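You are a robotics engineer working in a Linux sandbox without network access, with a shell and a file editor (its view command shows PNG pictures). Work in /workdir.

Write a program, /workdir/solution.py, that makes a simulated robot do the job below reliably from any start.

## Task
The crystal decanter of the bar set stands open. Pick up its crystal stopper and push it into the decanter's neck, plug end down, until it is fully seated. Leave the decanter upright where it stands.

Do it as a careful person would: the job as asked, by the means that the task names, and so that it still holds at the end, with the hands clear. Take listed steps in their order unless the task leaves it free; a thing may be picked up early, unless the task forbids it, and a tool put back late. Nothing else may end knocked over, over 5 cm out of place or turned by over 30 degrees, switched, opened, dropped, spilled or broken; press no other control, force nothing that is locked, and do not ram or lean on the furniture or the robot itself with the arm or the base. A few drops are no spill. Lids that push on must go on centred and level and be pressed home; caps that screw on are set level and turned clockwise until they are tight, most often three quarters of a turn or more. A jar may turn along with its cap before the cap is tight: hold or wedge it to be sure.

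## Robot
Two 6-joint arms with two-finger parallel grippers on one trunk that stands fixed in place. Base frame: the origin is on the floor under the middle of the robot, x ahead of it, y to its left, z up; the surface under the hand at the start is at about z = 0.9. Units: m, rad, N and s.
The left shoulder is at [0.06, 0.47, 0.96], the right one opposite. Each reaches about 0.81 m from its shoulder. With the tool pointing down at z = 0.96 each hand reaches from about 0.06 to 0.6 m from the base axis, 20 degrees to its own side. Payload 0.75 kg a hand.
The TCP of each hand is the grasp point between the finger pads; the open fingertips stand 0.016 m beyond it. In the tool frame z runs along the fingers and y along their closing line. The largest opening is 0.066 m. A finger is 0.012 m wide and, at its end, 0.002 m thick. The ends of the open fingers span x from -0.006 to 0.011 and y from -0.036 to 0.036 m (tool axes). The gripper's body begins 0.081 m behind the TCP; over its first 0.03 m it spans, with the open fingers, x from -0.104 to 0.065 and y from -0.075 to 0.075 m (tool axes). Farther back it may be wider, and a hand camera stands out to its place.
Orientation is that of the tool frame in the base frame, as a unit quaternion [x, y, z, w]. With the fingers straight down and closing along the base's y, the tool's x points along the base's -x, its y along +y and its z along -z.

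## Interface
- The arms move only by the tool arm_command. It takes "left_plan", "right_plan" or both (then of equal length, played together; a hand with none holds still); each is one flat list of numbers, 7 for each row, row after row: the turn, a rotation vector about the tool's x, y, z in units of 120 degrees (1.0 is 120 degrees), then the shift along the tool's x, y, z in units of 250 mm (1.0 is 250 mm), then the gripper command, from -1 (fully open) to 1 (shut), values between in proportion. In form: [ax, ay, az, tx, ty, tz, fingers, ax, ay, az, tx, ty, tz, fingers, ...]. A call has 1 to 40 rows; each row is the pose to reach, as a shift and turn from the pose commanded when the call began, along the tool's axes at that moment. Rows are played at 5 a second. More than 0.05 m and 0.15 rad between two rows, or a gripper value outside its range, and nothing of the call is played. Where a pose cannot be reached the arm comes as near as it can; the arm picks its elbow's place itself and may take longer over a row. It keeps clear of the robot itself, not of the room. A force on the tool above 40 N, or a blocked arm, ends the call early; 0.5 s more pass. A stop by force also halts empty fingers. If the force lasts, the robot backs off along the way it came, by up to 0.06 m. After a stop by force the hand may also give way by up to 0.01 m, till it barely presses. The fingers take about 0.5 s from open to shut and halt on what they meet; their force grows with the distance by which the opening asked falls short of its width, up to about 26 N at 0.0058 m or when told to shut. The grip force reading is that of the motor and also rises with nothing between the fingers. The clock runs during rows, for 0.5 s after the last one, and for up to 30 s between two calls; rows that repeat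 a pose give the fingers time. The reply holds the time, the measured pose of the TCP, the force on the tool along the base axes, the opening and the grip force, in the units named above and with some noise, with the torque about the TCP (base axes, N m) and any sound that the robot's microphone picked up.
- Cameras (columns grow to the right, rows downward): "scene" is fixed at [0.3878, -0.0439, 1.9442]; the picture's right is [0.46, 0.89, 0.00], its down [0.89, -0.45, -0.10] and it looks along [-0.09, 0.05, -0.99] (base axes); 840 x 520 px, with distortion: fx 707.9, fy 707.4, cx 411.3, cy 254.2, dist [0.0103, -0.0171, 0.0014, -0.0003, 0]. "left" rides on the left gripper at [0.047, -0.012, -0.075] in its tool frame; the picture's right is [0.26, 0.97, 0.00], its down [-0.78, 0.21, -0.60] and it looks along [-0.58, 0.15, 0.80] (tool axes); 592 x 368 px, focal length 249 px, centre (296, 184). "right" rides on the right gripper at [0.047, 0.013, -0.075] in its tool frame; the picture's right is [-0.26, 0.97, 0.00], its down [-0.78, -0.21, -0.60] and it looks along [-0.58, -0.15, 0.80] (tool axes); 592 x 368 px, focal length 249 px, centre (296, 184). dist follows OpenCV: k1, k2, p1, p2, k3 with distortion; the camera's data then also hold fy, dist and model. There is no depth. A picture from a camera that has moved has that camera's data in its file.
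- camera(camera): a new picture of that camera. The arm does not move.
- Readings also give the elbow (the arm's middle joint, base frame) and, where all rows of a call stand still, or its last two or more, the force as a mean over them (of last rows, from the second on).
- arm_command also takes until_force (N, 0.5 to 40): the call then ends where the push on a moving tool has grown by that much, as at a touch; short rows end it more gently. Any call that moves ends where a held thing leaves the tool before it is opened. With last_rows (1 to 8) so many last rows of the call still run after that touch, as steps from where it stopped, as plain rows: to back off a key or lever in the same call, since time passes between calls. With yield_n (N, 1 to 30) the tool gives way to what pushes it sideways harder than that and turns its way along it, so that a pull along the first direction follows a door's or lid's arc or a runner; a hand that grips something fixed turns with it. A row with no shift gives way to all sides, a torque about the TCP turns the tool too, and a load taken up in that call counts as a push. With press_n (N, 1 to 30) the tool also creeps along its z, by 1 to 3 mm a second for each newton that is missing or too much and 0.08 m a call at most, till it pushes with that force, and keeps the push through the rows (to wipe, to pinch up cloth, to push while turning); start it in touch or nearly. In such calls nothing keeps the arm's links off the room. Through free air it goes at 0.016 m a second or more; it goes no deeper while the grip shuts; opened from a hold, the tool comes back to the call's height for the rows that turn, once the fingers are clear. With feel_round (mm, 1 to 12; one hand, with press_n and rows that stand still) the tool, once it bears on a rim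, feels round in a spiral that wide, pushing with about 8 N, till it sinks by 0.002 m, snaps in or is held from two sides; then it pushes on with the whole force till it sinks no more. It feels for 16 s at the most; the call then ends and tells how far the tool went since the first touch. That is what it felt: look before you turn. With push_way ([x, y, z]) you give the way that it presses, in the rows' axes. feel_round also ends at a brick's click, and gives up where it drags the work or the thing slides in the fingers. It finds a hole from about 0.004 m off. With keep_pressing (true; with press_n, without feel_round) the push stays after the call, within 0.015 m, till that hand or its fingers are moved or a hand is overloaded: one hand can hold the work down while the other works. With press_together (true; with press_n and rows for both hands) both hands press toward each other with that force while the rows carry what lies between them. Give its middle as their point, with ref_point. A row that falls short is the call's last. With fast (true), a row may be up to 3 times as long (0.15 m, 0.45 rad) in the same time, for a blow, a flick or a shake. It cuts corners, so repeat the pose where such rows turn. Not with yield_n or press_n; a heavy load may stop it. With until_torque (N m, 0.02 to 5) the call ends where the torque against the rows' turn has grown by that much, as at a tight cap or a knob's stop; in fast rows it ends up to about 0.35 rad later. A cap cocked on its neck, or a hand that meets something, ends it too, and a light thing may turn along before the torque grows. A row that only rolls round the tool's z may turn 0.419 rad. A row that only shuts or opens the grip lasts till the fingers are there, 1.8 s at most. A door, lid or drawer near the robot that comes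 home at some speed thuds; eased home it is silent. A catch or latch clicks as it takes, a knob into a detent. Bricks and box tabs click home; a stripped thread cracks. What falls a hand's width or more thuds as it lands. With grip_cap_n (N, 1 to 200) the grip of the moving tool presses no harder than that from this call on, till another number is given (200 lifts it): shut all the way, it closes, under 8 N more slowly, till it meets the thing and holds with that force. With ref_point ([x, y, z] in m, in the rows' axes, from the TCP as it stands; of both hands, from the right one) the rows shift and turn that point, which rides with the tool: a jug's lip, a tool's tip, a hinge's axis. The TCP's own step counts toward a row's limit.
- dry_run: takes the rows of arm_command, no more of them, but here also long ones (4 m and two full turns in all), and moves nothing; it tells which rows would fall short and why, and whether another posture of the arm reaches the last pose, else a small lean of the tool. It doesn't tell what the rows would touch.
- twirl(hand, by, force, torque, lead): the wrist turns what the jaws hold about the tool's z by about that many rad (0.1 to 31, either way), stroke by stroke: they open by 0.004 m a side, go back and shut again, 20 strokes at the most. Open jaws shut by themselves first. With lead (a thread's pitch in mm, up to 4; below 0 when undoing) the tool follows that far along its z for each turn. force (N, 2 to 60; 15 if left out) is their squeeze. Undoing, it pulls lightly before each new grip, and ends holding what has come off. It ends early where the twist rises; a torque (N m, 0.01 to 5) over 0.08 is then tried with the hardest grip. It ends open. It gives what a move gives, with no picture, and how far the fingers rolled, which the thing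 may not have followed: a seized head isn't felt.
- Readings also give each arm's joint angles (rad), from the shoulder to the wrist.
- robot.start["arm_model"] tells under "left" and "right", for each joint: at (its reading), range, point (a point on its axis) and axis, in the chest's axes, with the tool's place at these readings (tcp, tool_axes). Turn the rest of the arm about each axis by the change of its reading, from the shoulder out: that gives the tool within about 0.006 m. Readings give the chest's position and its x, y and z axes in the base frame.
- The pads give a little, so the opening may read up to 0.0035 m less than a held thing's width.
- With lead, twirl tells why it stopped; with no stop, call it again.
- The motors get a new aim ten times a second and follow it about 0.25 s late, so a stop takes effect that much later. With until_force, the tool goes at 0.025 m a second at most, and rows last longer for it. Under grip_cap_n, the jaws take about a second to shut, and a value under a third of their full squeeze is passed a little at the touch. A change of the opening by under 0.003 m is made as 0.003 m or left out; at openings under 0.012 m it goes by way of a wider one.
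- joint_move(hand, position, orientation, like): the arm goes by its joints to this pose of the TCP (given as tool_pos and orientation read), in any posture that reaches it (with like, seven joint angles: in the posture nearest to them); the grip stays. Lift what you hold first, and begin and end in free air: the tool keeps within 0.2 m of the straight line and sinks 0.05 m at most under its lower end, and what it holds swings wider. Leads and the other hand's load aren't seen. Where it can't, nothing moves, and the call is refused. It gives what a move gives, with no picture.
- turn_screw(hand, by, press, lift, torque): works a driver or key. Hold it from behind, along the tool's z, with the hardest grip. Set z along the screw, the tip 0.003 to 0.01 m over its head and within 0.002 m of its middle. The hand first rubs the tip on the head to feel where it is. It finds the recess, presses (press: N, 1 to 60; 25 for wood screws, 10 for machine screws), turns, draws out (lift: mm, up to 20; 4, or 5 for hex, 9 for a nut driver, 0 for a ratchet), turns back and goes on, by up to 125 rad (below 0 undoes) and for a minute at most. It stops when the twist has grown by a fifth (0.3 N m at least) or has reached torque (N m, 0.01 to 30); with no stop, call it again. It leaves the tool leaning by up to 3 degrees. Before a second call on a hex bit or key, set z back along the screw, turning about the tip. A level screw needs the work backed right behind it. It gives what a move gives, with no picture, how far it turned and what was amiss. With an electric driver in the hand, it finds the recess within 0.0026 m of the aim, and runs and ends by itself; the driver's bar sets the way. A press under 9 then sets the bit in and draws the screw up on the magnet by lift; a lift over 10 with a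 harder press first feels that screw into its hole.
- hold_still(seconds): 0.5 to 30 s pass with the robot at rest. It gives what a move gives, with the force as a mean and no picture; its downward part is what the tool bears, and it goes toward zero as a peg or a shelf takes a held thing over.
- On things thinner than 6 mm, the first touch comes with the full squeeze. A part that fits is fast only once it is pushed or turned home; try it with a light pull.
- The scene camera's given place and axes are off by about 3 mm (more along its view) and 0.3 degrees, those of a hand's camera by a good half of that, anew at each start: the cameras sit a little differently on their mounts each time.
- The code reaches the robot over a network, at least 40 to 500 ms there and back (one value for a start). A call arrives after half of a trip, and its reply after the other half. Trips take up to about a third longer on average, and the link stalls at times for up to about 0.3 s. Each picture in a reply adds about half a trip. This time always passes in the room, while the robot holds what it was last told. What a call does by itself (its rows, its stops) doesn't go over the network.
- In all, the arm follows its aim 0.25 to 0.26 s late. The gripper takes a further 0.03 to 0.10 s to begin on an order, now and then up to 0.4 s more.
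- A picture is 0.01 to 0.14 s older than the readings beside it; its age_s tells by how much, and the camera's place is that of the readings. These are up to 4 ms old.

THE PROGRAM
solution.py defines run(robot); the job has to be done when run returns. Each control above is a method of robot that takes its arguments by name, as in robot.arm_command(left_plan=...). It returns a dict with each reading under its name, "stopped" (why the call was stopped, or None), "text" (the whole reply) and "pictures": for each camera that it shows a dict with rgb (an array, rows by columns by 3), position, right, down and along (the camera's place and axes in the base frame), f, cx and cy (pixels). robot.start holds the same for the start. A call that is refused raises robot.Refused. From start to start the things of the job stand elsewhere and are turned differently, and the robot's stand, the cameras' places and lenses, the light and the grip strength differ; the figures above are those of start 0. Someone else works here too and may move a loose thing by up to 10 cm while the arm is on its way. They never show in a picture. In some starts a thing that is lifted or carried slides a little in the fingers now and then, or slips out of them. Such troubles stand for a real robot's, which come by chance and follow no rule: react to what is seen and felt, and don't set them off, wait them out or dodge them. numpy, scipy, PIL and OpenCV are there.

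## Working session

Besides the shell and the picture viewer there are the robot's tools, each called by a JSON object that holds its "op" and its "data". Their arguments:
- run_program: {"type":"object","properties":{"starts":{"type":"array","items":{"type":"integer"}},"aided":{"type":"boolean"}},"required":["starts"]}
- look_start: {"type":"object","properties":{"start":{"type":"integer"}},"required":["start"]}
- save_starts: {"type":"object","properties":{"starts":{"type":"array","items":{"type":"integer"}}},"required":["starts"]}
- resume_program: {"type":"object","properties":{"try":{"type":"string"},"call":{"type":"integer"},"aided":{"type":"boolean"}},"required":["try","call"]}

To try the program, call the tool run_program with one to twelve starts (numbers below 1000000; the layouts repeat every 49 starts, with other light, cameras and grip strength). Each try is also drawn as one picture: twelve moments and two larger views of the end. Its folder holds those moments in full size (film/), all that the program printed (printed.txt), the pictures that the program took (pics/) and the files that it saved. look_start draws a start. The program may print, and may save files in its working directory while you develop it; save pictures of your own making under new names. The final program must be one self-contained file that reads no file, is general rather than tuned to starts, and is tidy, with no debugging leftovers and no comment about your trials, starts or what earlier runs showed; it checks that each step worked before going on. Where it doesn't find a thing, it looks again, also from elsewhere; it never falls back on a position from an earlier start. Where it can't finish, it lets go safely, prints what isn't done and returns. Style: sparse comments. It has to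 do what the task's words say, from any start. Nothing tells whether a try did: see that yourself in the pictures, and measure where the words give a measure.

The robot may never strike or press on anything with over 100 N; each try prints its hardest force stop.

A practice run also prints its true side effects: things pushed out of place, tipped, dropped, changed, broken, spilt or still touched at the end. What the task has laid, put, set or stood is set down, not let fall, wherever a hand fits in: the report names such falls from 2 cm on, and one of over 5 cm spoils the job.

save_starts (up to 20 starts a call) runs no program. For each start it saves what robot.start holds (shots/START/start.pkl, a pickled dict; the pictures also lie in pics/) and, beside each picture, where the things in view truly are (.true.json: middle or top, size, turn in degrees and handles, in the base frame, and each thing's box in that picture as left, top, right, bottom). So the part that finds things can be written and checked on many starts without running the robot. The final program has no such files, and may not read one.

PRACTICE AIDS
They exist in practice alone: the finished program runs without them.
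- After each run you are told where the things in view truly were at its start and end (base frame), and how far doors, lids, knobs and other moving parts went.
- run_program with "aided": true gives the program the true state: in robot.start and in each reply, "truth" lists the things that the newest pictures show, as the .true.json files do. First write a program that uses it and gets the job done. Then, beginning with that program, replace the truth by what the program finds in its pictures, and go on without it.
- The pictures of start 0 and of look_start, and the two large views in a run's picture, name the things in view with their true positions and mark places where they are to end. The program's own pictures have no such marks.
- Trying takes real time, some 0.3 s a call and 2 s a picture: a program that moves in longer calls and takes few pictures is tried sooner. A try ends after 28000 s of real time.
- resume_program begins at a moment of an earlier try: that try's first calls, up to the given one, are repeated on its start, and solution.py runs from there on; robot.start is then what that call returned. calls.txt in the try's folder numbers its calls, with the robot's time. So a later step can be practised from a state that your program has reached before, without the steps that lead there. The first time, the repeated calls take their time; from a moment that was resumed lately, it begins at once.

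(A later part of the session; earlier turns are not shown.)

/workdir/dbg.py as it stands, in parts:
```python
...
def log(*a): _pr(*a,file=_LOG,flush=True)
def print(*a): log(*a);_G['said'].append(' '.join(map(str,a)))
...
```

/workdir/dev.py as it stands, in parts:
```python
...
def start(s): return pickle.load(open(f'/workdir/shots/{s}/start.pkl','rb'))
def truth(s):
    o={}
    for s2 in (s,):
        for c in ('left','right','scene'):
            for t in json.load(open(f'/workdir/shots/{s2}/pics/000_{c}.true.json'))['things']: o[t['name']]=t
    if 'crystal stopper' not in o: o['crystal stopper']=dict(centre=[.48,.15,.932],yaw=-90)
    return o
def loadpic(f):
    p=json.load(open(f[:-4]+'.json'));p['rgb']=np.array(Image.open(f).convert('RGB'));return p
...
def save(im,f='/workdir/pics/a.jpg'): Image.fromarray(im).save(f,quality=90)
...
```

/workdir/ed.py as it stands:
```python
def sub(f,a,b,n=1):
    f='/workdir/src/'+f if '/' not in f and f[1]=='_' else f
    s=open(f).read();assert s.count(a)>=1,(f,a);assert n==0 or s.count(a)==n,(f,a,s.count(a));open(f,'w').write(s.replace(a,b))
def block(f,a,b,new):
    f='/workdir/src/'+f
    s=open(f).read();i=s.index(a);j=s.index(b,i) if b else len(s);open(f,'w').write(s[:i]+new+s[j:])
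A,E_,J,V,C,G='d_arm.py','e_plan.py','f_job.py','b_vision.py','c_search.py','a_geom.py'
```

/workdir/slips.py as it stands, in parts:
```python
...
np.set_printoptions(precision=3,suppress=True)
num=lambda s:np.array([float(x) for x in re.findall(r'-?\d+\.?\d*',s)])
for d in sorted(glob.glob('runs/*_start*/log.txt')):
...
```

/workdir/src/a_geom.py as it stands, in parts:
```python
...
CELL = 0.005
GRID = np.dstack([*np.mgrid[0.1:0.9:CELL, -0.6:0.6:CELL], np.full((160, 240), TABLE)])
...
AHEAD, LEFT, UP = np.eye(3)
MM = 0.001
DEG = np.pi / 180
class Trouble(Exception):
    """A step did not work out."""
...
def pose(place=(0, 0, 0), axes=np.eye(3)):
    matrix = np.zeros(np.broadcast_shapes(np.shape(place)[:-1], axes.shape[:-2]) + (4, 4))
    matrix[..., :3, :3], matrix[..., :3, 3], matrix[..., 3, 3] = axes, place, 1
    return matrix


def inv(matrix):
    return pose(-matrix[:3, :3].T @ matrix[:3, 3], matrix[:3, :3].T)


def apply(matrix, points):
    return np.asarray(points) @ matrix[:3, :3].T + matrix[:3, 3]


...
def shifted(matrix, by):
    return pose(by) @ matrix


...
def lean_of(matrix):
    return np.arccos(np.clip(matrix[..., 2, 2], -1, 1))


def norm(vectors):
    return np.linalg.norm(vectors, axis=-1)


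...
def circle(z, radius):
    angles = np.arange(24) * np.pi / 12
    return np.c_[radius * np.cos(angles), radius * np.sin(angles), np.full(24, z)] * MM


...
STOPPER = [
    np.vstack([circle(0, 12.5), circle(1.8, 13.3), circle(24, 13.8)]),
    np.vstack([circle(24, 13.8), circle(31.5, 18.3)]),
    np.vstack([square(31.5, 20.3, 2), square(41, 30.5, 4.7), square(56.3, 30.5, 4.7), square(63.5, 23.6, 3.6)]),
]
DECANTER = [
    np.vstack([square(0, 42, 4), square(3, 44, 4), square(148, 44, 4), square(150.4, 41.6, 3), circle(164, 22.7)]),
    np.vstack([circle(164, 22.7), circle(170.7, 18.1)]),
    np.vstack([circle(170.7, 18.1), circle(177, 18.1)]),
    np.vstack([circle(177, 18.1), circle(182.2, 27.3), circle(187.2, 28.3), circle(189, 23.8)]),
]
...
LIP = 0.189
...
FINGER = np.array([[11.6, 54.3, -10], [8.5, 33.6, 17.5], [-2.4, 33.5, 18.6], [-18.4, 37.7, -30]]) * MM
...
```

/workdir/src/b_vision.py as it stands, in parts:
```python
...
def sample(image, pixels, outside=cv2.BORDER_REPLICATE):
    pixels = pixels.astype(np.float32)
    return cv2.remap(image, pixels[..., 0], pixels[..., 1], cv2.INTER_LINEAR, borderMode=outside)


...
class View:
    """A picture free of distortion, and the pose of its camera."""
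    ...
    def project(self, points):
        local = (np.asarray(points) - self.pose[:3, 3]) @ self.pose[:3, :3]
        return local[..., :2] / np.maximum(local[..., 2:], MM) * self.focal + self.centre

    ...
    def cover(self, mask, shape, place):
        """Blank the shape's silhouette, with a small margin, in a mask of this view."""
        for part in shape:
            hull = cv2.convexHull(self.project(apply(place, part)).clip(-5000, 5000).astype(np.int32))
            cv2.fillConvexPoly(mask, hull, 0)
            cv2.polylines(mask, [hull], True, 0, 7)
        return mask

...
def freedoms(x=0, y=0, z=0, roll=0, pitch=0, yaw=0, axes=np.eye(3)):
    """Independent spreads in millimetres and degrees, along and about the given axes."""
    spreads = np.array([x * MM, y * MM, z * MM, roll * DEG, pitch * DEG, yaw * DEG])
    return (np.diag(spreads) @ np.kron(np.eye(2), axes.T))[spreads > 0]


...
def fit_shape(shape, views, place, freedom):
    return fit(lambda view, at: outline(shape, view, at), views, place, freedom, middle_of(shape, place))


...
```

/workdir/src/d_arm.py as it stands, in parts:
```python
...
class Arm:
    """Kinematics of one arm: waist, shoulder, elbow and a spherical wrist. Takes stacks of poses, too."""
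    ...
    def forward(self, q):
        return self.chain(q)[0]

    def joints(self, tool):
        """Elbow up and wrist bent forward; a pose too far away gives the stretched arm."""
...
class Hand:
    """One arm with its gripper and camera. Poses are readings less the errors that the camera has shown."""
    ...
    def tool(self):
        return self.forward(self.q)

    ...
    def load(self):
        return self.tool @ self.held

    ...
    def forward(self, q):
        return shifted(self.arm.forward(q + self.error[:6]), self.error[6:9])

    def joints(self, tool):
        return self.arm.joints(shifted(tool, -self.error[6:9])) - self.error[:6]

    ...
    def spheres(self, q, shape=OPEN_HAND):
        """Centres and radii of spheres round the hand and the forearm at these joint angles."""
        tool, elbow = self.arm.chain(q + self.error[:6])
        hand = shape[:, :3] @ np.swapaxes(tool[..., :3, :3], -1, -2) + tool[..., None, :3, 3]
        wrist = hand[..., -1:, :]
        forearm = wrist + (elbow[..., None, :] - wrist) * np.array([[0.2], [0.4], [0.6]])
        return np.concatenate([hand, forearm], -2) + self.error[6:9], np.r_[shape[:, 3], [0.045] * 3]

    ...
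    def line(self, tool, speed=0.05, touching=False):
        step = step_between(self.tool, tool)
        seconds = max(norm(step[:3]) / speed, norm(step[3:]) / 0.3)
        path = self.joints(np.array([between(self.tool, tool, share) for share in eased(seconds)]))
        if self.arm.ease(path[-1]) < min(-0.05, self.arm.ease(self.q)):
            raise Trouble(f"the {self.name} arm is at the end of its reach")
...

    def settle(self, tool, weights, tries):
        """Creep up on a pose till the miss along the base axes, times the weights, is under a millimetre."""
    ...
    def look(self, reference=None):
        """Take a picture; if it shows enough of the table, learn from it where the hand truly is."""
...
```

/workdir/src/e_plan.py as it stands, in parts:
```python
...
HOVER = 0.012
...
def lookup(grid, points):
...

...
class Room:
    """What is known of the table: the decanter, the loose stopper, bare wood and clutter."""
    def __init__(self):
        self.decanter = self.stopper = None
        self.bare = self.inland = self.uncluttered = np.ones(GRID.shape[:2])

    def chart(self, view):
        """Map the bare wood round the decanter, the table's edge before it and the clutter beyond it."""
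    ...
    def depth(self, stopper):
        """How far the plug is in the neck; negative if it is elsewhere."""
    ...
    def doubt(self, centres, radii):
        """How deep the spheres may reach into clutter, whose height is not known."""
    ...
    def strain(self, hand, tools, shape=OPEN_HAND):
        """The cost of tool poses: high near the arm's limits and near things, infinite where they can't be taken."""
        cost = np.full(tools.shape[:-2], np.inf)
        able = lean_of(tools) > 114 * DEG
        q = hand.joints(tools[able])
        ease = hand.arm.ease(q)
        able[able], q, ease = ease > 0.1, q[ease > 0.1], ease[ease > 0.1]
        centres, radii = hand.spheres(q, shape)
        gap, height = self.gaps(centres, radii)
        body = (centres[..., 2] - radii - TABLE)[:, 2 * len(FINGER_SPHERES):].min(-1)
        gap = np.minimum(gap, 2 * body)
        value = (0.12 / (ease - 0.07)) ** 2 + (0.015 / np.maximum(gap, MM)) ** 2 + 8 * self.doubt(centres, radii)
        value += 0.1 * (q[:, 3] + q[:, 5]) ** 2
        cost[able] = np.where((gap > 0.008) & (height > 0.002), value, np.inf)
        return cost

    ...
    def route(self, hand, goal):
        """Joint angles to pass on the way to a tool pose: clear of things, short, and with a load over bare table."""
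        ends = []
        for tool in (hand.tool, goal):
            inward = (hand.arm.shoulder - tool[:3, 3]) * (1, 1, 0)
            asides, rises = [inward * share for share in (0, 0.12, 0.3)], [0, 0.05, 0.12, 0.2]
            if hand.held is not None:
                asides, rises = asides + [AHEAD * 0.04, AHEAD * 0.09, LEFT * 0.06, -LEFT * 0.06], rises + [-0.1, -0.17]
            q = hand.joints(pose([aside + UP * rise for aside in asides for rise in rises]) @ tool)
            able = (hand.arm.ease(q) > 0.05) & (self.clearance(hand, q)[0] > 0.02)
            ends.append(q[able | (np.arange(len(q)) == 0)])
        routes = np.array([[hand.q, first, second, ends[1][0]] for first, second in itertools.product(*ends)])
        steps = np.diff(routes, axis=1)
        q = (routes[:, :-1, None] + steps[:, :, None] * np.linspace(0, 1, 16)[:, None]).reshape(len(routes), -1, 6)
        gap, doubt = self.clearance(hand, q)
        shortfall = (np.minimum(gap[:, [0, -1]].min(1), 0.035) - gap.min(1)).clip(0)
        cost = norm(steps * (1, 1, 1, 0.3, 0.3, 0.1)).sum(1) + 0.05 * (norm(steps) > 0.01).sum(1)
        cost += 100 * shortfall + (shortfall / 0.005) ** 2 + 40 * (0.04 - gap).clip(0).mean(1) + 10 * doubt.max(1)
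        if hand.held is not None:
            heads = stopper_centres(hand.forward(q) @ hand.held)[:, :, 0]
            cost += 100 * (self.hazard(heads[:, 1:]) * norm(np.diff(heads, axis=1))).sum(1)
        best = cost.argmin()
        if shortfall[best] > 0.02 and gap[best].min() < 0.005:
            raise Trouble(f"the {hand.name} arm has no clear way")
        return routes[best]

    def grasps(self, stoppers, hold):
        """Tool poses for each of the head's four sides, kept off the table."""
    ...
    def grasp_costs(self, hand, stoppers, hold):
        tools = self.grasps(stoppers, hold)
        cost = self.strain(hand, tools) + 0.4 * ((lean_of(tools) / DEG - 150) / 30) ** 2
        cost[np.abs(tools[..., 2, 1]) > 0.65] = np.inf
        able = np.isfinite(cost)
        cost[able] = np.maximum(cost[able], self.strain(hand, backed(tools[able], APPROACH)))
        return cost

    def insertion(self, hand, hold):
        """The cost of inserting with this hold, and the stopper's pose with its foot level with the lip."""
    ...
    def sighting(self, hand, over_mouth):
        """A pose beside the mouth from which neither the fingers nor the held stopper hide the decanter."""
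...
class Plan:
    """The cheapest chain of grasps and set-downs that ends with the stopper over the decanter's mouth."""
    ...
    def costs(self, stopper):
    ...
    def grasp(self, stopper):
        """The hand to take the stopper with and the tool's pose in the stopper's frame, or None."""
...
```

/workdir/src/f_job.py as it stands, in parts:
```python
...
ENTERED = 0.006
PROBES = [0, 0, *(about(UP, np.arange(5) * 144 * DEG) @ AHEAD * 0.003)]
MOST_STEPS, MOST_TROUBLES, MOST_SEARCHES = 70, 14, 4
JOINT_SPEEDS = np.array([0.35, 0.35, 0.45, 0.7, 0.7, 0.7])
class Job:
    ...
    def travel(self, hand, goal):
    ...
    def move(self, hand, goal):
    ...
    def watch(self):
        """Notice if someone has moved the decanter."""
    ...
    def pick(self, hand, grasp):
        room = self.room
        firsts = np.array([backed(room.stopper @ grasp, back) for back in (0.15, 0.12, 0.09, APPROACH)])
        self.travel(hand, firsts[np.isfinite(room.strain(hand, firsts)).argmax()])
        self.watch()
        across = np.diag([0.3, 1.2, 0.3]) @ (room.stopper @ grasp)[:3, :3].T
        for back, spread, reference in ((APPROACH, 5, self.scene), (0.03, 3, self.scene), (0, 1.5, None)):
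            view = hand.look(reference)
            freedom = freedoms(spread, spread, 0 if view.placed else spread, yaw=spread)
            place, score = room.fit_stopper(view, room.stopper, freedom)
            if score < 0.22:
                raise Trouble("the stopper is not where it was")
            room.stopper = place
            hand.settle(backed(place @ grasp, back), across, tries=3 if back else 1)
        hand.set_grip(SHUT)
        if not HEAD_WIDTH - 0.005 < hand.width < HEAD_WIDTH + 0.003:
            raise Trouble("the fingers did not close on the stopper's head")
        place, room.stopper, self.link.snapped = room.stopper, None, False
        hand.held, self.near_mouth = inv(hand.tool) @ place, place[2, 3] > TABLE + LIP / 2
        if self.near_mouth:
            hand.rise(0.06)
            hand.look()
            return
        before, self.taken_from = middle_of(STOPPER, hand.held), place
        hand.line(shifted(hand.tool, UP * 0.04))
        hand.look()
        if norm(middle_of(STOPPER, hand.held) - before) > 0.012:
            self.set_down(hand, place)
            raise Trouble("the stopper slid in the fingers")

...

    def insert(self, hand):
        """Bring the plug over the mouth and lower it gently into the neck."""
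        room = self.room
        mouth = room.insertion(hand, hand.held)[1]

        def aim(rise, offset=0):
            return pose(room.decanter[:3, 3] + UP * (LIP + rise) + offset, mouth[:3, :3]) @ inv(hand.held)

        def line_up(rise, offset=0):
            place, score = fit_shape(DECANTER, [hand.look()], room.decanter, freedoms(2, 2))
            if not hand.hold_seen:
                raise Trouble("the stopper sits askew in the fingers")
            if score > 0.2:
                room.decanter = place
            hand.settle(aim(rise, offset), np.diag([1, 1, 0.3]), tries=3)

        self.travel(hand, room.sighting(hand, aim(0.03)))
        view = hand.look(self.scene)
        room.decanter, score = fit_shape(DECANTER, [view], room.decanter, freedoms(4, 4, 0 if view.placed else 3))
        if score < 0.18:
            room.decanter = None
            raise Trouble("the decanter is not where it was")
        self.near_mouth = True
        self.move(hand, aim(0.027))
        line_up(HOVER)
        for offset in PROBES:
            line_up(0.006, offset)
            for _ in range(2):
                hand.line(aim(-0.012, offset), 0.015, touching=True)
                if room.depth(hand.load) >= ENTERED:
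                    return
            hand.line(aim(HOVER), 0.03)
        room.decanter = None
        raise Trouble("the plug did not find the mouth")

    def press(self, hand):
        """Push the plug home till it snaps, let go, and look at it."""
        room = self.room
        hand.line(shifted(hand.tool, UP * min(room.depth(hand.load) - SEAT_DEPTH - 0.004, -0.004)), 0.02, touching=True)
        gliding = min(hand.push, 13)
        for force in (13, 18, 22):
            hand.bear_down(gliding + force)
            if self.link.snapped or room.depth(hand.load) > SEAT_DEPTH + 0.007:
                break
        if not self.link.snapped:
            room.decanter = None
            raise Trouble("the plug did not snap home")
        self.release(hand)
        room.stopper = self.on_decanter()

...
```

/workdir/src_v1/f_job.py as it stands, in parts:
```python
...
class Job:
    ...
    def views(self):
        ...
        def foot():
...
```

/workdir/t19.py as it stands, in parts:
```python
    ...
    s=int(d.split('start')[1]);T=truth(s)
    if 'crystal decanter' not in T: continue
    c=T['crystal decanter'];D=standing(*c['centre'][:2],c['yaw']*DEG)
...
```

View /workdir/runs/035_start66/film.png

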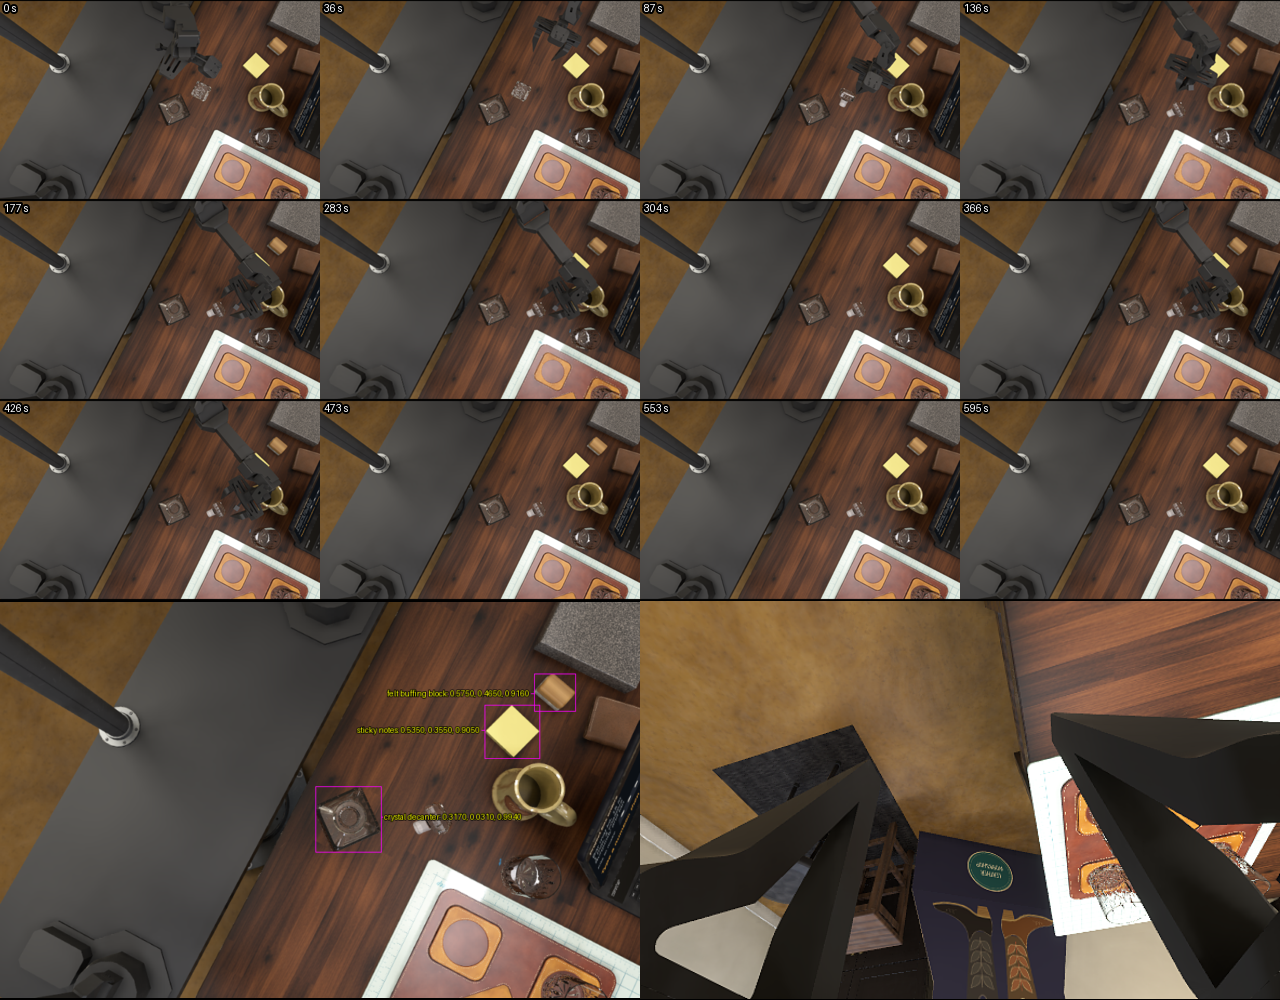

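```bash
cd /workdir && cat > t22.py <<'E'
from dev import *
d='runs/035_start66'
V=pickle.load(open(d+'/views.pkl','rb'));F=[f for f in sorted(glob.glob(d+'/pics/*.png')) if '/000_' not in f]
w=[w for w in V if w['pic']==32][0]
class L: start=start(17)
hands=[Hand(L,n) for n in('left','right')];h=hands[0];h.error=w['error'];h.q=w['q']
r=Room();r.decanter=w['decanter'];r.stopper=w['stopper'];sc=View(loadpic(F[26]));print(F[26]);r.chart(sc)
if __name__=='__main__':
    p=Plan(r,hands);hand,g=p.grasp(r.stopper);T=r.stopper@g
    print(hand.name,T[:3,3],T[:3,2],lean_of(T)/DEG,p.costs(r.stopper).min())
    c,rad=hand.spheres(hand.joints(T));print('doubt',r.doubt(c,rad))
    mug=np.array([.632,.243]);gap=np.hypot((norm(c[:,:2]-mug)-.047).clip(0),(c[:,2]-1.01).clip(0))-rad
    for i in np.argsort(gap)[:4]: print(i,c[i]*1000,rad[i],gap[i]*1000,lookup(r.uncluttered,c[i]))
    C=p.costs(r.stopper)
    for k in np.argsort(C.ravel())[:60]:
        o,s=divmod(k,4);hd,hold=p.options[o];T=r.grasps(r.stopper,hold)[s]
        if np.isfinite(C[o,s]): print(hd.name,'%.2f'%C[o,s],'on %.2f'%p.onward[o],int(lean_of(T)/DEG),T[:3,2],'%.3f'%r.doubt(*hd.spheres(hd.joints(T))))
    im=cv2.resize(sample(sc.rgb,sc.project(GRID)),None,fx=3,fy=3);k=cv2.resize((r.uncluttered>0).astype(np.uint8),im.shape[1::-1],interpolation=0)
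    cv2.drawContours(im,cv2.findContours(k,cv2.RETR_LIST,1)[0],-1,(0,255,0),1)
    for x,q in zip(c,rad): cv2.circle(im,tuple(((x[:2]-GRID[0,0,:2])/CELL*3)[::-1].astype(int)),int(q/CELL*3),(255,0,255),1)
    save(im)
E
python t22.py
```

```text
runs/035_start66/pics/088_scene.png
left [0.48 0.12 0.93] [-0.26 -0.36 -0.9 ] 153.70000000000002 1.9496162616293824
doubt 0.048
18 [562.87 245.24 974.21] 0.038 -15.831198166507528 0.0
8 [582.82 187.33 986.12] 0.03 -2.7174669477878917 0.010984499
9 [542.22 216.5  986.12] 0.03 16.60946949633166 0.024984498
11 [ 552.48  145.1  1011.82] 0.03 49.14535873180255 0.06396899
left 1.95 on 0.21 153 [-0.26 -0.36 -0.9 ] 0.048
left 1.96 on 0.22 148 [-0.3  -0.42 -0.85] 0.048
left 1.98 on 0.29 143 [-0.35 -0.48 -0.81] 0.048
left 2.06 on 0.25 158 [-0.21 -0.29 -0.93] 0.048
left 2.43 on 0.42 163 [-0.16 -0.23 -0.96] 0.043
left 2.97 on 1.77 128 [-0.46 -0.63 -0.63] 0.042
left 2.98 on 1.79 133 [-0.42 -0.59 -0.69] 0.033
left 3.08 on 1.89 138 [-0.39 -0.54 -0.75] 0.026
left 3.26 on 2.04 143 [-0.35 -0.48 -0.81] 0.013
left 3.34 on 2.07 148 [-0.3  -0.42 -0.85] 0.003
left 3.45 on 2.07 153 [-0.26 -0.36 -0.9 ] 0.000
left 3.66 on 2.11 158 [-0.21 -0.29 -0.93] 0.000
left 4.00 on 1.48 168 [-0.11 -0.16 -0.98] 0.043
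left 4.08 on 2.17 163 [-0.16 -0.23 -0.96] 0.001
left 4.29 on 1.84 123 [-0.49 -0.68 -0.55] 0.049
left 5.66 on 2.13 173 [-0.06 -0.09 -0.99] 0.035
left 8.02 on 2.24 178 [-0.01 -0.02 -1.  ] 0.025
left 15.22 on 2.18 176 [ 0.04  0.05 -1.  ] 0.015
```

View /workdir/pics/a.jpg

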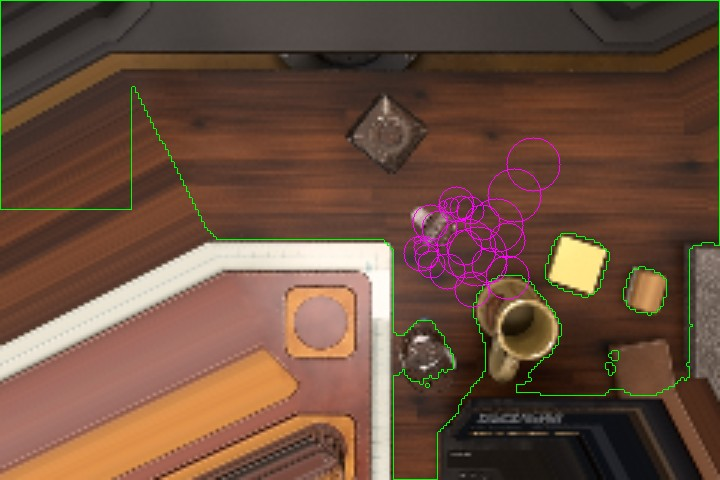

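```bash
cd /workdir && for s in 70 65; do sed -n '/== insert.*right/,/== press/p' runs/035_start$s/log.txt | grep -v -e tile | cut -c1-150 | sed 's/\[0. 0. 0. 0. 0. 0.\]//; s/ dec .*//'; done
```

```text
== insert t 143.1 call 60 right
    TRUE sto [0.337, -0.075, 1.155] y-123.0 t19
  look right placed [-0.6  0.1  0.6  0.3  0.1  0.8] held 0.40 d [-0.2  0.   0.1] [-0.3  0.3 -0.4] at [ 332.2  -78.9 1126.3]
  fit insert D 0.40 [ 449.4 -102.   900. ] d [1.6 2.1 0.  0.  0.  0. ]
    TRUE sto [0.449, -0.109, 1.148] y-140.0 t1
  look right -  held 0.34 d [-0.  -0.   0.3] [ 0.2 -0.  -0. ] at [ 451.1 -103.8 1118.5]
  fit line_up D 0.25 [449.  -99.5 900. ] d [-0.4  2.4  0.   0.   0.   0. ]
  settle 2 [-0.  -0.2 -0.4  0.   0.1  0.2]
    TRUE sto [0.447, -0.105, 1.131] y-140.0 t0
  look right -  held 0.31 d [ 0.1 -0.1  0. ] [ 0.3 -0.1  0.5] at [ 448.8  -99.8 1101.2]
  fit line_up D 0.46 [449.7 -99.1 900. ] d [0.8 0.4 0.  0.  0.  0. ]
  settle 3 [-1.   0.5 -0.6 -0.3 -0.3 -0.1]
    call 71 t 165.3 [0.4481, -0.1051, 1.1335] [12.1, 11.9, 10.3] 0.0604 
    call 72 t 167.8 [0.4485, -0.1048, 1.1335] [7.6, 7.9, 16.4] 0.0604 
    TRUE sto [0.446, -0.105, 1.135] y-140.0 t1
  look right -  held 0.31 d [-0.  -0.1  0.1] [ 0.1 -0.3  0.3] at [ 448.2  -99.8 1105.5]
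  fit line_up D 0.44 [450.2 -99.2 900. ] d [ 0.5 -0.1  0.   0.   0.   0. ]
  settle 2 [ 0.2 -0.4  0.2 -0.   0.2  0.3]
    call 77 t 176.1 [0.4485, -0.105, 1.1335] [10.4, 10.3, 13.4] 0.0604 
    call 78 t 178.4 [0.4493, -0.1041, 1.1336] [-2.4, -2.2, 4.5] 0.0604 
    TRUE sto [0.446, -0.104, 1.129] y-139.0 t1
  look right -  held 0.31 d [ 0.   0.  -0.1] [0.1 0.9 0.2] at [ 447.2  -99.4 1099.3]
  fit line_up D 0.44 [449.8 -99.  900. ] d [-0.4  0.2  0.   0.   0.   0. ]
  settle 3 [ 1.4 -1.8  1.3  0.5  0.3  0.2]
    call 84 t 188.2 [0.4515, -0.1048, 1.1335] [12.5, 12.3, 13.6] 0.0604 
    call 85 t 190.5 [0.4516, -0.1048, 1.1336] [4.9, 2.2, 12.5] 0.0604 
    TRUE sto [0.447, -0.104, 1.13] y-139.0 t2
  look right -  held 0.32 d [1.4 0.  1.4] [-0.5 -2.1 -0.7] at [ 449.7  -98.4 1100.1]
  fit line_up D 0.45 [450.4 -99.  900. ] d [0.6 0.  0.  0.  0.  0. ]
  settle 2 [ 0.1  0.2  0.1  0.2  0.1 -0.1]
    call 90 t 198.7 [0.4465, -0.1003, 1.1358] [11.2, 13.4, 13.3] 0.0604 
    call 91 t 201.1 [0.447, -0.1001, 1.1358] [10.2, 9.9, 20.8] 0.0604 
    TRUE sto [0.449, -0.103, 1.131] y-140.0 t0
  look right -  held 0.31 d [ 0.   0.1 -0.2] [-0.5  0.6 -0.5] at [ 450.2  -98.8 1100.7]
  fit line_up D 0.41 [450.3 -98.6 900. ] d [-0.1  0.4  0.   0.   0.   0. ]
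  settle 3 [ 0.7  0.3  0.6 -0.3 -0.  -0.5]
    call 97 t 211.0 [0.4495, -0.1074, 1.136] [13.7, 12.5, 13.0] 0.0604 
    call 98 t 213.4 [0.4501, -0.1067, 1.1359] [5.9, 5.7, 14.7] 0.0604 
    TRUE sto [0.445, -0.104, 1.135] y-140.0 t0
  look right -  held 0.29 d [-0.1  0.   0.1] [-0.   0.4 -0.4] at [ 446.4  -99.3 1105.4]
  fit line_up D 0.35 [449.8 -99.3 900. ] d [-0.4 -0.7  0.   0.   0.   0. ]
  settle 2 [ 0.3  0.6  0.6 -0.2 -0.   0.6]
    call 103 t 222.4 [0.4487, -0.1015, 1.1357] [11.6, 13.3, 14.7] 0.0604 
    call 104 t 224.7 [0.4489, -0.1018, 1.1357] [-3.8, -3.0, 6.8] 0.0604 
    TRUE sto [0.449, -0.106, 1.128] y-141.0 t1
  look right -  held 0.32 d [ 0.   0.1 -0.1] [-0.1 -0.   0.1] at [ 450.  -101.6 1098.5]
  fit line_up D 0.45 [450.1 -99.2 900. ] d [0.2 0.1 0.  0.  0.  0. ]
  settle 3 [ 1.8 -0.2  1.1 -0.2  0.3  0.2]
    call 110 t 234.4 [0.4467, -0.1054, 1.1237] [16.4, 16.6, 8.1] 0.0604 
== press t 234.4 call 110 right
== insert t 150.4 call 82 right
    TRUE sto [0.351, -0.109, 1.156] y-128.0 t19
  look right placed [ 0.3  0.1  0.5  0.1 -0.1 -0. ] held 0.38 d [-0.1  0.   0.2] [-0.  0. -0.] at [ 338.7 -117.  1127.5]
  fit insert D 0.40 [ 453.  -137.9  900. ] d [0.9 0.7 0.  0.  0.  0. ]
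    TRUE sto [0.461, -0.138, 1.142] y-141.0 t3
  look right -  held 0.38 d [ 1.7 -0.3  2.2] [-0.5 -2.5  0.8] at [ 455.7 -135.9 1113.3]
  fit line_up D 0.43 [ 454.2 -134.7  900. ] d [1.2 3.1 0.  0.  0.  0. ]
  settle 3 [-1.   0.2  0.4  0.2 -0.2 -0.4]
    TRUE sto [0.461, -0.135, 1.13] y-140.0 t1
  look right -  held 0.35 d [-0.  -0.1 -0.1] [-0.3 -0.3  0.2] at [ 455.2 -133.8 1101.4]
  fit line_up D 0.39 [ 455.1 -134.4  900. ] d [0.9 0.3 0.  0.  0.  0. ]
  settle 1 [-0.6 -0.  -1.7  0.2 -0.   0.3]
    call 92 t 165.1 [0.4601, -0.1355, 1.135] [9.7, 9.0, 13.8] 0.0603 
    call 93 t 167.1 [0.4601, -0.1357, 1.1351] [-7.3, -6.7, 1.7] 0.0603 
    TRUE sto [0.461, -0.134, 1.127] y-139.0 t1
  look right -  held 0.35 d [0.  0.1 0. ] [ 0.   0.2 -0.3] at [ 454.3 -134.4 1098.3]
  fit line_up D 0.39 [ 454.8 -134.9  900. ] d [-0.3 -0.5  0.   0.   0.   0. ]
  settle 3 [ 2.7  1.6  2.5 -0.   0.8 -0.3]
    call 99 t 174.1 [0.4591, -0.1354, 1.135] [12.7, 12.1, 12.1] 0.0603 
    call 100 t 176.1 [0.4594, -0.1357, 1.135] [5.2, 7.2, 15.5] 0.0603 
    TRUE sto [0.461, -0.138, 1.135] y-140.0 t1
  look right -  held 0.33 d [-0.   0.2 -0.2] [-0.1  0.7 -0.5] at [ 454.3 -138.2 1106.1]
  fit line_up D 0.42 [ 454.7 -134.7  900. ] d [-0.1  0.3  0.   0.   0.   0. ]
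  settle 2 [ 0.4  0.6  0.1 -0.  -0.1  0. ]
    call 105 t 182.3 [0.4628, -0.1358, 1.1351] [10.7, 9.6, 14.5] 0.0603 
    call 106 t 184.4 [0.4628, -0.1361, 1.1351] [-5.9, -4.5, 3.4] 0.0603 
    TRUE sto [0.461, -0.136, 1.127] y-140.0 t1
  look right -  held 0.35 d [ 0.  -0.2  0.1] [-0.  -0.6  0.3] at [ 454.7 -135.5 1098.4]
  fit line_up D 0.38 [ 454.7 -135.   900. ] d [ 0.  -0.4  0.   0.   0.   0. ]
  settle 3 [ 1.4 -1.5  2.1  0.2  0.3 -0.2]
    call 112 t 191.7 [0.4591, -0.1347, 1.12] [16.2, 11.1, 7.6] 0.0603 
== press t 191.7 call 112 right
```

```bash
cd /workdir && cat > t23.py <<'E'
from dev import *
import os
R=[]
for d in sorted(glob.glob('runs/03[1-9]_start*')):
    if not os.path.exists(d+'/views.pkl'): continue
    V=pickle.load(open(d+'/views.pkl','rb'));L=open(d+'/log.txt').read()
    for i,w in enumerate(V[:-1]):
        if w['who']=='line_up' and V[i-1]['who']=='line_up' and V[i-2]['who']=='insert':
            T=w['truth']
            if 'crystal stopper' not in T or 'crystal decanter' not in T: continue
            Dn=V[i+1]['decanter']
            if Dn is None: continue
            S=w['tool']@w['held'];me=apply(S,UP*.032)-apply(Dn,UP*.094)
            tr=np.subtract(T['crystal stopper']['centre'],T['crystal decanter']['centre'])
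            h=-w['tool'][:3,0]*(1,1,0);h/=norm(h);e=(tr-me)*1000
            n=0
            while V[i+n]['who']=='line_up' and i+n+1<len(V): n+=1
            R.append([int(d[5:8]),int(d.split('start')[1]),w['hand']=='right',180-lean_of(w['tool'])/DEG,e@h,e@np.cross(UP,h),e[2],T['crystal stopper']['tilt'],lean_of(S)/DEG,V[i-2]['placed'],n])
R=np.array(R,float);np.set_printoptions(precision=1)
print('run start right tilt along aside z tilt_true tilt_me placed tries');print(R[R[:,-1]>1])
for k in (0,1):
    r=R[(R[:,2]==k)&(np.abs(R[:,4:6]).max(1)<8)];print(k,len(r),r[:,3:9].mean(0),r[:,3:9].std(0),'corr along,z',np.corrcoef(r[:,4],r[:,6])[0,1].round(2),'tilt',np.corrcoef(r[:,4],r[:,3])[0,1].round(2))
print(np.bincount(R[:,-1].astype(int)))
print(R[R[:,-1]==1][:,4:6].T)
E
python t23.py
```

```text
run start right tilt along aside z tilt_true tilt_me placed tries
[[32.  43.   1.  50.7 -3.   0.6  1.   1.   0.6  0.   3. ]
 [32.  46.   0.  45.7  2.6  0.4 -3.   0.   0.3  1.   2. ]
 [32.   7.   1.  36.7 -2.7 -0.1  1.4  0.   0.2  1.   2. ]
 [33.  46.   0.  45.9  2.8  1.4 -2.4  1.   0.4  1.   4. ]
 [33.  46.   1.  35.3 -2.5  0.6  1.6  0.   0.1  0.   2. ]
 [34.  59.   0.  49.7 -2.9 -0.7  0.9  0.   0.7  0.   2. ]
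 [35.  62.   0.  50.1  2.8  0.8 -3.9  0.   0.3  0.   4. ]
 [35.  65.   1.  37.7  3.4 -0.9 -3.4  1.   0.4  1.   4. ]
 [35.  69.   0.  44.7  9.7  1.2 -7.   1.   0.3  0.   7. ]
 [35.  70.   1.  40.2  1.9 -0.6 -2.2  0.   0.2  1.   7. ]]
0 24 [45.2 -0.2 -0.  -0.7  0.6  0.6] [4.7 1.8 0.5 1.2 1.1 0.9] corr along,z -0.87 tilt -0.11
1 26 [39.4 -0.2 -0.  -0.4  0.4  0.3] [4.6 1.8 0.4 1.3 0.5 0.2] corr along,z -0.95 tilt -0.01
[ 0 41  4  1  3  0  0  2]
[[ 2.   2.4  1.   1.  -0.9 -0.6 -0.  -1.8 -0.1  0.6  0.   0.4 -2.3  0.6 -2.4 -1.3 -2.6 -0.2 -1.6 -1.2  2.1  3.  -1.1 -0.1 -1.3  2.8 -2.1  1.  -1.2 -0.6 -1.3  0.9 -2.8  0.6 -1.4 -1.9  2.  -1.9  0.6
  -1.7 -0.3]
 [ 0.4 -0.1 -0.3  0.1  0.3 -0.2 -0.3  0.4  0.2 -0.5 -0.7  0.4  0.1  0.4  0.2 -0.2  0.2  0.4 -0.  -0.2 -0.4  0.1 -0.1  0.1 -0.2 -0.2 -0.2 -0.6  0.1 -0.1  0.6  0.1 -0.3 -0.3 -0.7  0.3  1.  -0.4 -0.7
  -0.8  0.3]]
```

```bash
cd /workdir && cat > t24.py <<'E'
from dev import *
import os
class L: start=start(17)
A_={n:Arm(L.start,n) for n in('left','right')}
num=lambda s:np.array([float(x) for x in re.findall(r'-?\d+\.?\d*',s)])
for d in sorted(glob.glob('runs/03[1-9]_start*')):
    V=pickle.load(open(d+'/views.pkl','rb'));Ls=open(d+'/log.txt').read().split('\n')
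    idx=[i for i,l in enumerate(Ls) if l.startswith('  look')]
    if len(idx)!=len(V): continue
    for i,w in enumerate(V[:-1]):
        if w['who']=='line_up' and V[i+1]['who']=='line_up' and V[i-1]['who']=='line_up':
            C=[l for l in Ls[idx[i]:idx[i+1]] if l.startswith('    call')]
            T=w['truth']
            if len(C)<2 or 'crystal stopper' not in T or 'crystal decanter' not in T: continue
            Dn=V[i+1]['decanter'];S=w['tool']@w['held'];me=apply(S,UP*.032)-apply(Dn,UP*.094)
            tr=np.subtract(T['crystal stopper']['centre'],T['crystal decanter']['centre'])
            h=-w['tool'][:3,0]*(1,1,0);h/=norm(h);e=(tr-me)*1000
            rd=A_[w['hand']].forward(w['q'])[:3,3];foot=S[:3,3]+num(re.findall(r'\[.*?\]',C[1])[0])-rd-Dn[:3,3]-UP*LIP
            print(d[5:],'err along %.1f z %.1f | contact along %.1f aside %.1f depth %.1f | true along %.1f'%(e@h,e[2],foot@h*1000,foot@np.cross(UP,h)*1000,-foot[2]*1000,e@h+foot@h*1000))
E
python t24.py
```

```text
032_start43 err along -3.0 z 1.0 | contact along 1.1 aside 0.7 depth 2.2 | true along -1.9
032_start43 err along -3.1 z 1.2 | contact along -5.1 aside 1.3 depth 0.7 | true along -8.2
032_start46 err along 2.6 z -3.0 | contact along -2.4 aside -0.2 depth 3.7 | true along 0.2
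032_start7 err along -2.7 z 1.4 | contact along -3.2 aside -0.4 depth -2.2 | true along -6.0
033_start46 err along 2.8 z -2.4 | contact along -1.7 aside 1.2 depth -1.4 | true along 1.1
033_start46 err along 3.1 z -3.1 | contact along -1.1 aside 1.3 depth -1.2 | true along 1.9
033_start46 err along 2.9 z -2.5 | contact along 2.4 aside 3.6 depth -1.7 | true along 5.3
033_start46 err along -2.5 z 1.6 | contact along -2.0 aside -0.3 depth 2.2 | true along -4.5
034_start59 err along -2.9 z 0.9 | contact along -0.8 aside -1.6 depth 1.3 | true along -3.8
035_start62 err along 2.8 z -3.9 | contact along -0.7 aside -0.4 depth -3.0 | true along 2.0
035_start62 err along 2.6 z -2.9 | contact along -0.4 aside -0.6 depth -2.5 | true along 2.1
035_start62 err along 2.2 z -3.0 | contact along 3.5 aside 0.1 depth -2.6 | true along 5.7
035_start65 err along 3.4 z -3.4 | contact along -1.3 aside -0.3 depth -1.9 | true along 2.0
035_start65 err along 4.1 z -3.3 | contact along -2.0 aside 0.2 depth -1.8 | true along 2.1
035_start65 err along 4.2 z -3.1 | contact along 0.4 aside -2.5 depth -2.1 | true along 4.6
035_start69 err along 9.7 z -7.0 | contact along -1.2 aside -0.4 depth -6.4 | true along 8.5
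035_start69 err along 7.2 z -7.1 | contact along 1.0 aside -2.3 depth -6.1 | true along 8.2
035_start69 err along 7.4 z -7.1 | contact along -1.7 aside 1.9 depth -6.5 | true along 5.7
035_start69 err along 7.9 z -7.2 | contact along -5.4 aside -1.6 depth -6.3 | true along 2.5
035_start69 err along 7.1 z -7.4 | contact along 2.4 aside -0.5 depth -6.2 | true along 9.5
035_start69 err along 6.7 z -6.4 | contact along -5.0 aside 1.6 depth -6.6 | true along 1.7
035_start70 err along 1.9 z -2.2 | contact along -0.6 aside -0.7 depth -0.8 | true along 1.4
035_start70 err along 2.2 z -2.5 | contact along 0.7 aside -0.4 depth -0.9 | true along 2.9
035_start70 err along 2.2 z -2.3 | contact along 0.6 aside -2.9 depth -1.0 | true along 2.8
035_start70 err along 2.6 z -2.1 | contact along 2.3 aside 3.9 depth -1.3 | true along 4.9
035_start70 err along 3.6 z -1.7 | contact along -2.0 aside -3.0 depth -1.4 | true along 1.6
035_start70 err along 2.5 z -2.4 | contact along 1.3 aside 1.5 depth -1.1 | true along 3.8
```

```bash
cd /workdir && cat > t25.py <<'E'
from dev import *
import os
def mk(w,F):
    v=View(loadpic(F[w['pic']-1]));v.pose=w['pose']
    for side in (1, -1):
        ends = v.project(apply(w['tool'], (FINGER + LEFT * (w['width'] / 2 - 0.034)) * (1, side, 1)))
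        ends[[0, 3]] += 8 * (ends[[0, 3]] - ends[[1, 2]])
        cv2.fillPoly(v.clear, [ends.astype(np.int32)], 0);cv2.polylines(v.clear, [ends.astype(np.int32)], True, 0, 9)
    v.cover(v.clear,STOPPER,w['tool']@w['held']);return v
R=[]
for d in sorted(glob.glob('runs/03[1-9]_start*')):
    V=pickle.load(open(d+'/views.pkl','rb'));F=[f for f in sorted(glob.glob(d+'/pics/*.png')) if '/000_' not in f]
    for i,w in enumerate(V[:-1]):
        if w['who']=='line_up' and V[i-1]['who']=='line_up' and V[i-2]['who']=='insert':
            T=w['truth'];Dn=V[i+1]['decanter']
            if 'crystal stopper' not in T or 'crystal decanter' not in T or Dn is None: continue
            S=w['tool']@w['held'];tr=np.subtract(T['crystal stopper']['centre'],T['crystal decanter']['centre'])
            h=-w['tool'][:3,0]*(1,1,0);h/=norm(h)
            a,b,c=[mk(V[i-k],F) for k in (2,1,0)]
            def err(D): return (tr-(apply(S,UP*.032)-apply(D,UP*.094)))@h*1000
            f=lambda vs,D,*k:fit_shape(DECANTER,vs,D,freedoms(*k))[0]
            row=[err(Dn),err(f([c],Dn,2,2,2)),err(f([b,c],Dn,2,2,2)),err(f([c],f([a,b,c],Dn,2,2,2),2,2)),err(f([c],f([a],V[i-1]['decanter'],3,3,3),2,2))]
            # height left between the grasp and the first check
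            R.append(row+[V[i-2]['placed']])
R=np.array(R,float);R=R[np.abs(R[:,0])<8];print(len(R),R.mean(0),R.std(0),(np.abs(R)>2).mean(0))
for k in(0,1): print(k,R[R[:,-1]==k].mean(0),R[R[:,-1]==k].std(0),(R[:,-1]==k).sum())
E
python t25.py
```

```text
50 [-0.19  0.31  0.23 -0.12 -0.45  0.54] [1.82 1.26 1.06 0.96 1.62 0.5 ] [0.38 0.1  0.06 0.02 0.26 0.  ]
0 [-0.63  0.18  0.15 -0.17 -0.77  0.  ] [1.65 1.21 1.1  0.9  1.53 0.  ] 23
1 [ 0.19  0.42  0.29 -0.07 -0.17  1.  ] [1.88 1.29 1.02 1.   1.65 0.  ] 27
```

```bash
cd /workdir && cp -r src src_v5 && cat > x11.py <<'E'
from ed import *
block(J,"    def insert(self, hand):","    def press(self, hand):",'''    def insert(self, hand):
        """Bring the plug over the mouth and lower it gently into the neck."""
        room, views = self.room, []
        mouth = room.insertion(hand, hand.held)[1]

        def aim(rise, offset=0.0):
            onward = -hand.tool[:3, 0] * (1, 1, 0)
            place = room.decanter[:3, 3] + UP * (LIP + rise) + onward / norm(onward) * offset
            return pose(place, mouth[:3, :3]) @ inv(hand.held)

        def line_up(rise, offset=0.0):
            views.append(hand.look())
            if not hand.hold_seen:
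                raise Trouble("the stopper sits askew in the fingers")
            if len(views) <= 3:
                room.decanter = fit_shape(DECANTER, views, room.decanter, freedoms(2, 2, 2))[0]
            place, score = fit_shape(DECANTER, views[-1:], room.decanter, freedoms(2, 2))
            if score > 0.2:
                room.decanter = place
            hand.settle(aim(rise, offset), np.diag([1, 1, 0.3]), tries=3)

        self.travel(hand, room.sighting(hand, aim(0.03)))
        views.append(hand.look(self.scene))
        room.decanter, score = fit_shape(DECANTER, views, room.decanter, freedoms(4, 4, 0 if views[0].placed else 3))
        if score < 0.24:
            room.decanter = None
            raise Trouble("the decanter is not where it was")
        self.near_mouth = True
        self.move(hand, aim(0.027))
        line_up(HOVER)
        for offset in PROBES:
            line_up(0.006, offset)
            for _ in range(2):
                hand.line(aim(-0.012, offset), 0.015, touching=True)
                if room.depth(hand.load) >= ENTERED:
                    return
            # The plug rests on the lip, whose height tells how far off the lip is along the line of sight.
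            sight = room.decanter[:3, 3] + UP * LIP - views[-1].pose[:3, 3]
            higher = np.clip(hand.load[2, 3] + 0.0007 - room.decanter[2, 3] - LIP, -0.003, 0.006)
            room.decanter = shifted(room.decanter, sight * higher / sight[2])
            hand.line(aim(HOVER), 0.03)
        room.decanter = None
        raise Trouble("the plug did not find the mouth")

''')
block(J,"PROBES =","MOST_STEPS","PROBES = np.array([0, 0, 0, 2, -2, 4, -4]) * MM\n")
sub(E_,"+ 8 * self.doubt(centres, radii)","+ 60 * self.doubt(centres, radii)")
sub(E_,"+ 10 * doubt.max(1)","+ 40 * doubt.max(1)")
sub(E_,'''        self.decanter = self.stopper = None
''','''        self.decanter = self.stopper = None
        self.failed_grasps = []
''')
sub(E_,'''        cost[np.abs(tools[..., 2, 1]) > 0.65] = np.inf
''','''        failures = sum((norm(tools[..., :3, 3] - failed[:3, 3]) < 0.025)
                       & ((tools[..., :3, :3] * failed[:3, :3]).sum((-2, -1)) > 1 + 2 * np.cos(20 * DEG))
                       for failed in self.failed_grasps)
        cost += 3 * failures
        cost[(np.abs(tools[..., 2, 1]) > 0.65) | (failures > 1)] = np.inf
''')
sub(J,'''        self.watch()
        across =''','''        self.watch()
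        room.failed_grasps.append(room.stopper @ grasp)
        across =''')
sub(J,'''        place, room.stopper, self.link.snapped = room.stopper, None, False
''','''        room.failed_grasps.pop()
        place, room.stopper, self.link.snapped = room.stopper, None, False
''')
E
python x11.py; python t22.py | head -12; cat t10.py
```

```text
runs/035_start66/pics/088_scene.png
left [0.48 0.12 0.93] [-0.21 -0.29 -0.93] 158.70000000000002 3.6586436565120133
doubt 0.0
16 [ 558.02  152.81 1010.4 ] 0.03 39.65099548212582 0.049968995
17 [518.07 182.89 988.49] 0.03 51.81179209351409 0.056968994
15 [ 517.42  181.98 1010.4 ] 0.03 52.816316586082806 0.06396899
19 [ 507.36  167.98 1070.78] 0.05 65.72533490996595 0.07689149
left 3.66 on 2.11 158 [-0.21 -0.29 -0.93] 0.000
left 3.72 on 0.42 163 [-0.16 -0.23 -0.96] 0.043
left 3.74 on 0.21 153 [-0.26 -0.36 -0.9 ] 0.048
left 3.80 on 0.25 158 [-0.21 -0.29 -0.93] 0.048
left 3.87 on 2.07 153 [-0.26 -0.36 -0.9 ] 0.000
from dev import *
import sys
rng=np.random.default_rng(1)
def chain(room,hands):
    t0=time.time();P=Plan(room,hands);t1=time.time()-t0
    S=room.stopper;o='%.1fs'%t1
    for k in range(6):
        G=P.grasp(S)
        if G is None:
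            t0=time.time()
            try: h,a,b=P.shove()
            except Trouble: o+=' !!';break
            w=(b-a)[:3,3];w/=norm(w);c=np.degrees(np.arctan2(w[1],w[0]))
            o+=' NUDGE %s c%.1f tilt %.0f %.1fs'%(h.name[0],c,180-lean_of(a)/DEG,time.time()-t0)
            S=room.stopper=shifted(S,w*.06);o+=' d%.0f'%(1000*norm((middle_of(STOPPER,S)-room.decanter[:3,3])[:2]));continue
        h,g=G
        h.held=inv(g);tool=S@g
        o+=' | %s tilt %.0f ease %.2f'%(h.name[0],180-lean_of(tool)/DEG,h.arm.ease(h.joints(tool)))
        S=P.stand(h)
        if S is None:
            c,m=room.insertion(h,h.held);o+=' => tilt %.0f cost %.1f'%(180-lean_of(m@g)/DEG,c);break
        o+=' -> (%.2f %.2f L%.0f) tilt %.0f'%(*S[:2,3],lean_of(S)/DEG,180-lean_of(S@g)/DEG)
        if lean_of(S)>80*DEG:
            m=middle_of(STOPPER,S);yaw=np.arctan2(S[1,2],S[0,2]);S=pose(m*(1,1,0))@turned(UP,yaw)@resting(rng.choice([90,66.3]),360)[0]
            o+='L%.0f'%(lean_of(S)/DEG)
        room.stopper=S;h.held=None;P=Plan(room,hands)
    h=None
    for h in hands: h.held=None
    return o
for s in range(int(sys.argv[1]),49,6):
    r=FakeRobot(s);T=truth(s);v=View(r.start['pictures']['scene'])
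    if s==25: T['crystal stopper']['centre']=[.53,.15]
    room=Room();t=T['crystal decanter'];room.decanter=standing(*t['centre'][:2],t['yaw']*DEG);room.stopper=standing(*T['crystal stopper']['centre'][:2],0)
    room.chart(v)
    hands=[Hand(r,n) for n in ('left','right')]
    for lean in (180,66.3,56):
        a,b=np.array(T['crystal stopper']['centre'][:2]),room.decanter[:2,3]
        while True:
            xy=b+rng.normal(size=2)*.06
            if norm(xy-b)>.088 and lookup(room.bare,np.r_[xy,0])>.03: break
        yaw=rng.uniform(0,360)
        room.stopper=pose((*xy,0))@turned(UP,yaw*DEG)@resting(lean,360,roll=45*(lean==56))[0]
        print(s,'%.0f@%.0f'%(1000*norm(b-xy),np.degrees(np.arctan2(*(xy-b)[::-1]))),'L%.0f y%.0f'%(lean,yaw),chain(room,hands),flush=True)
```

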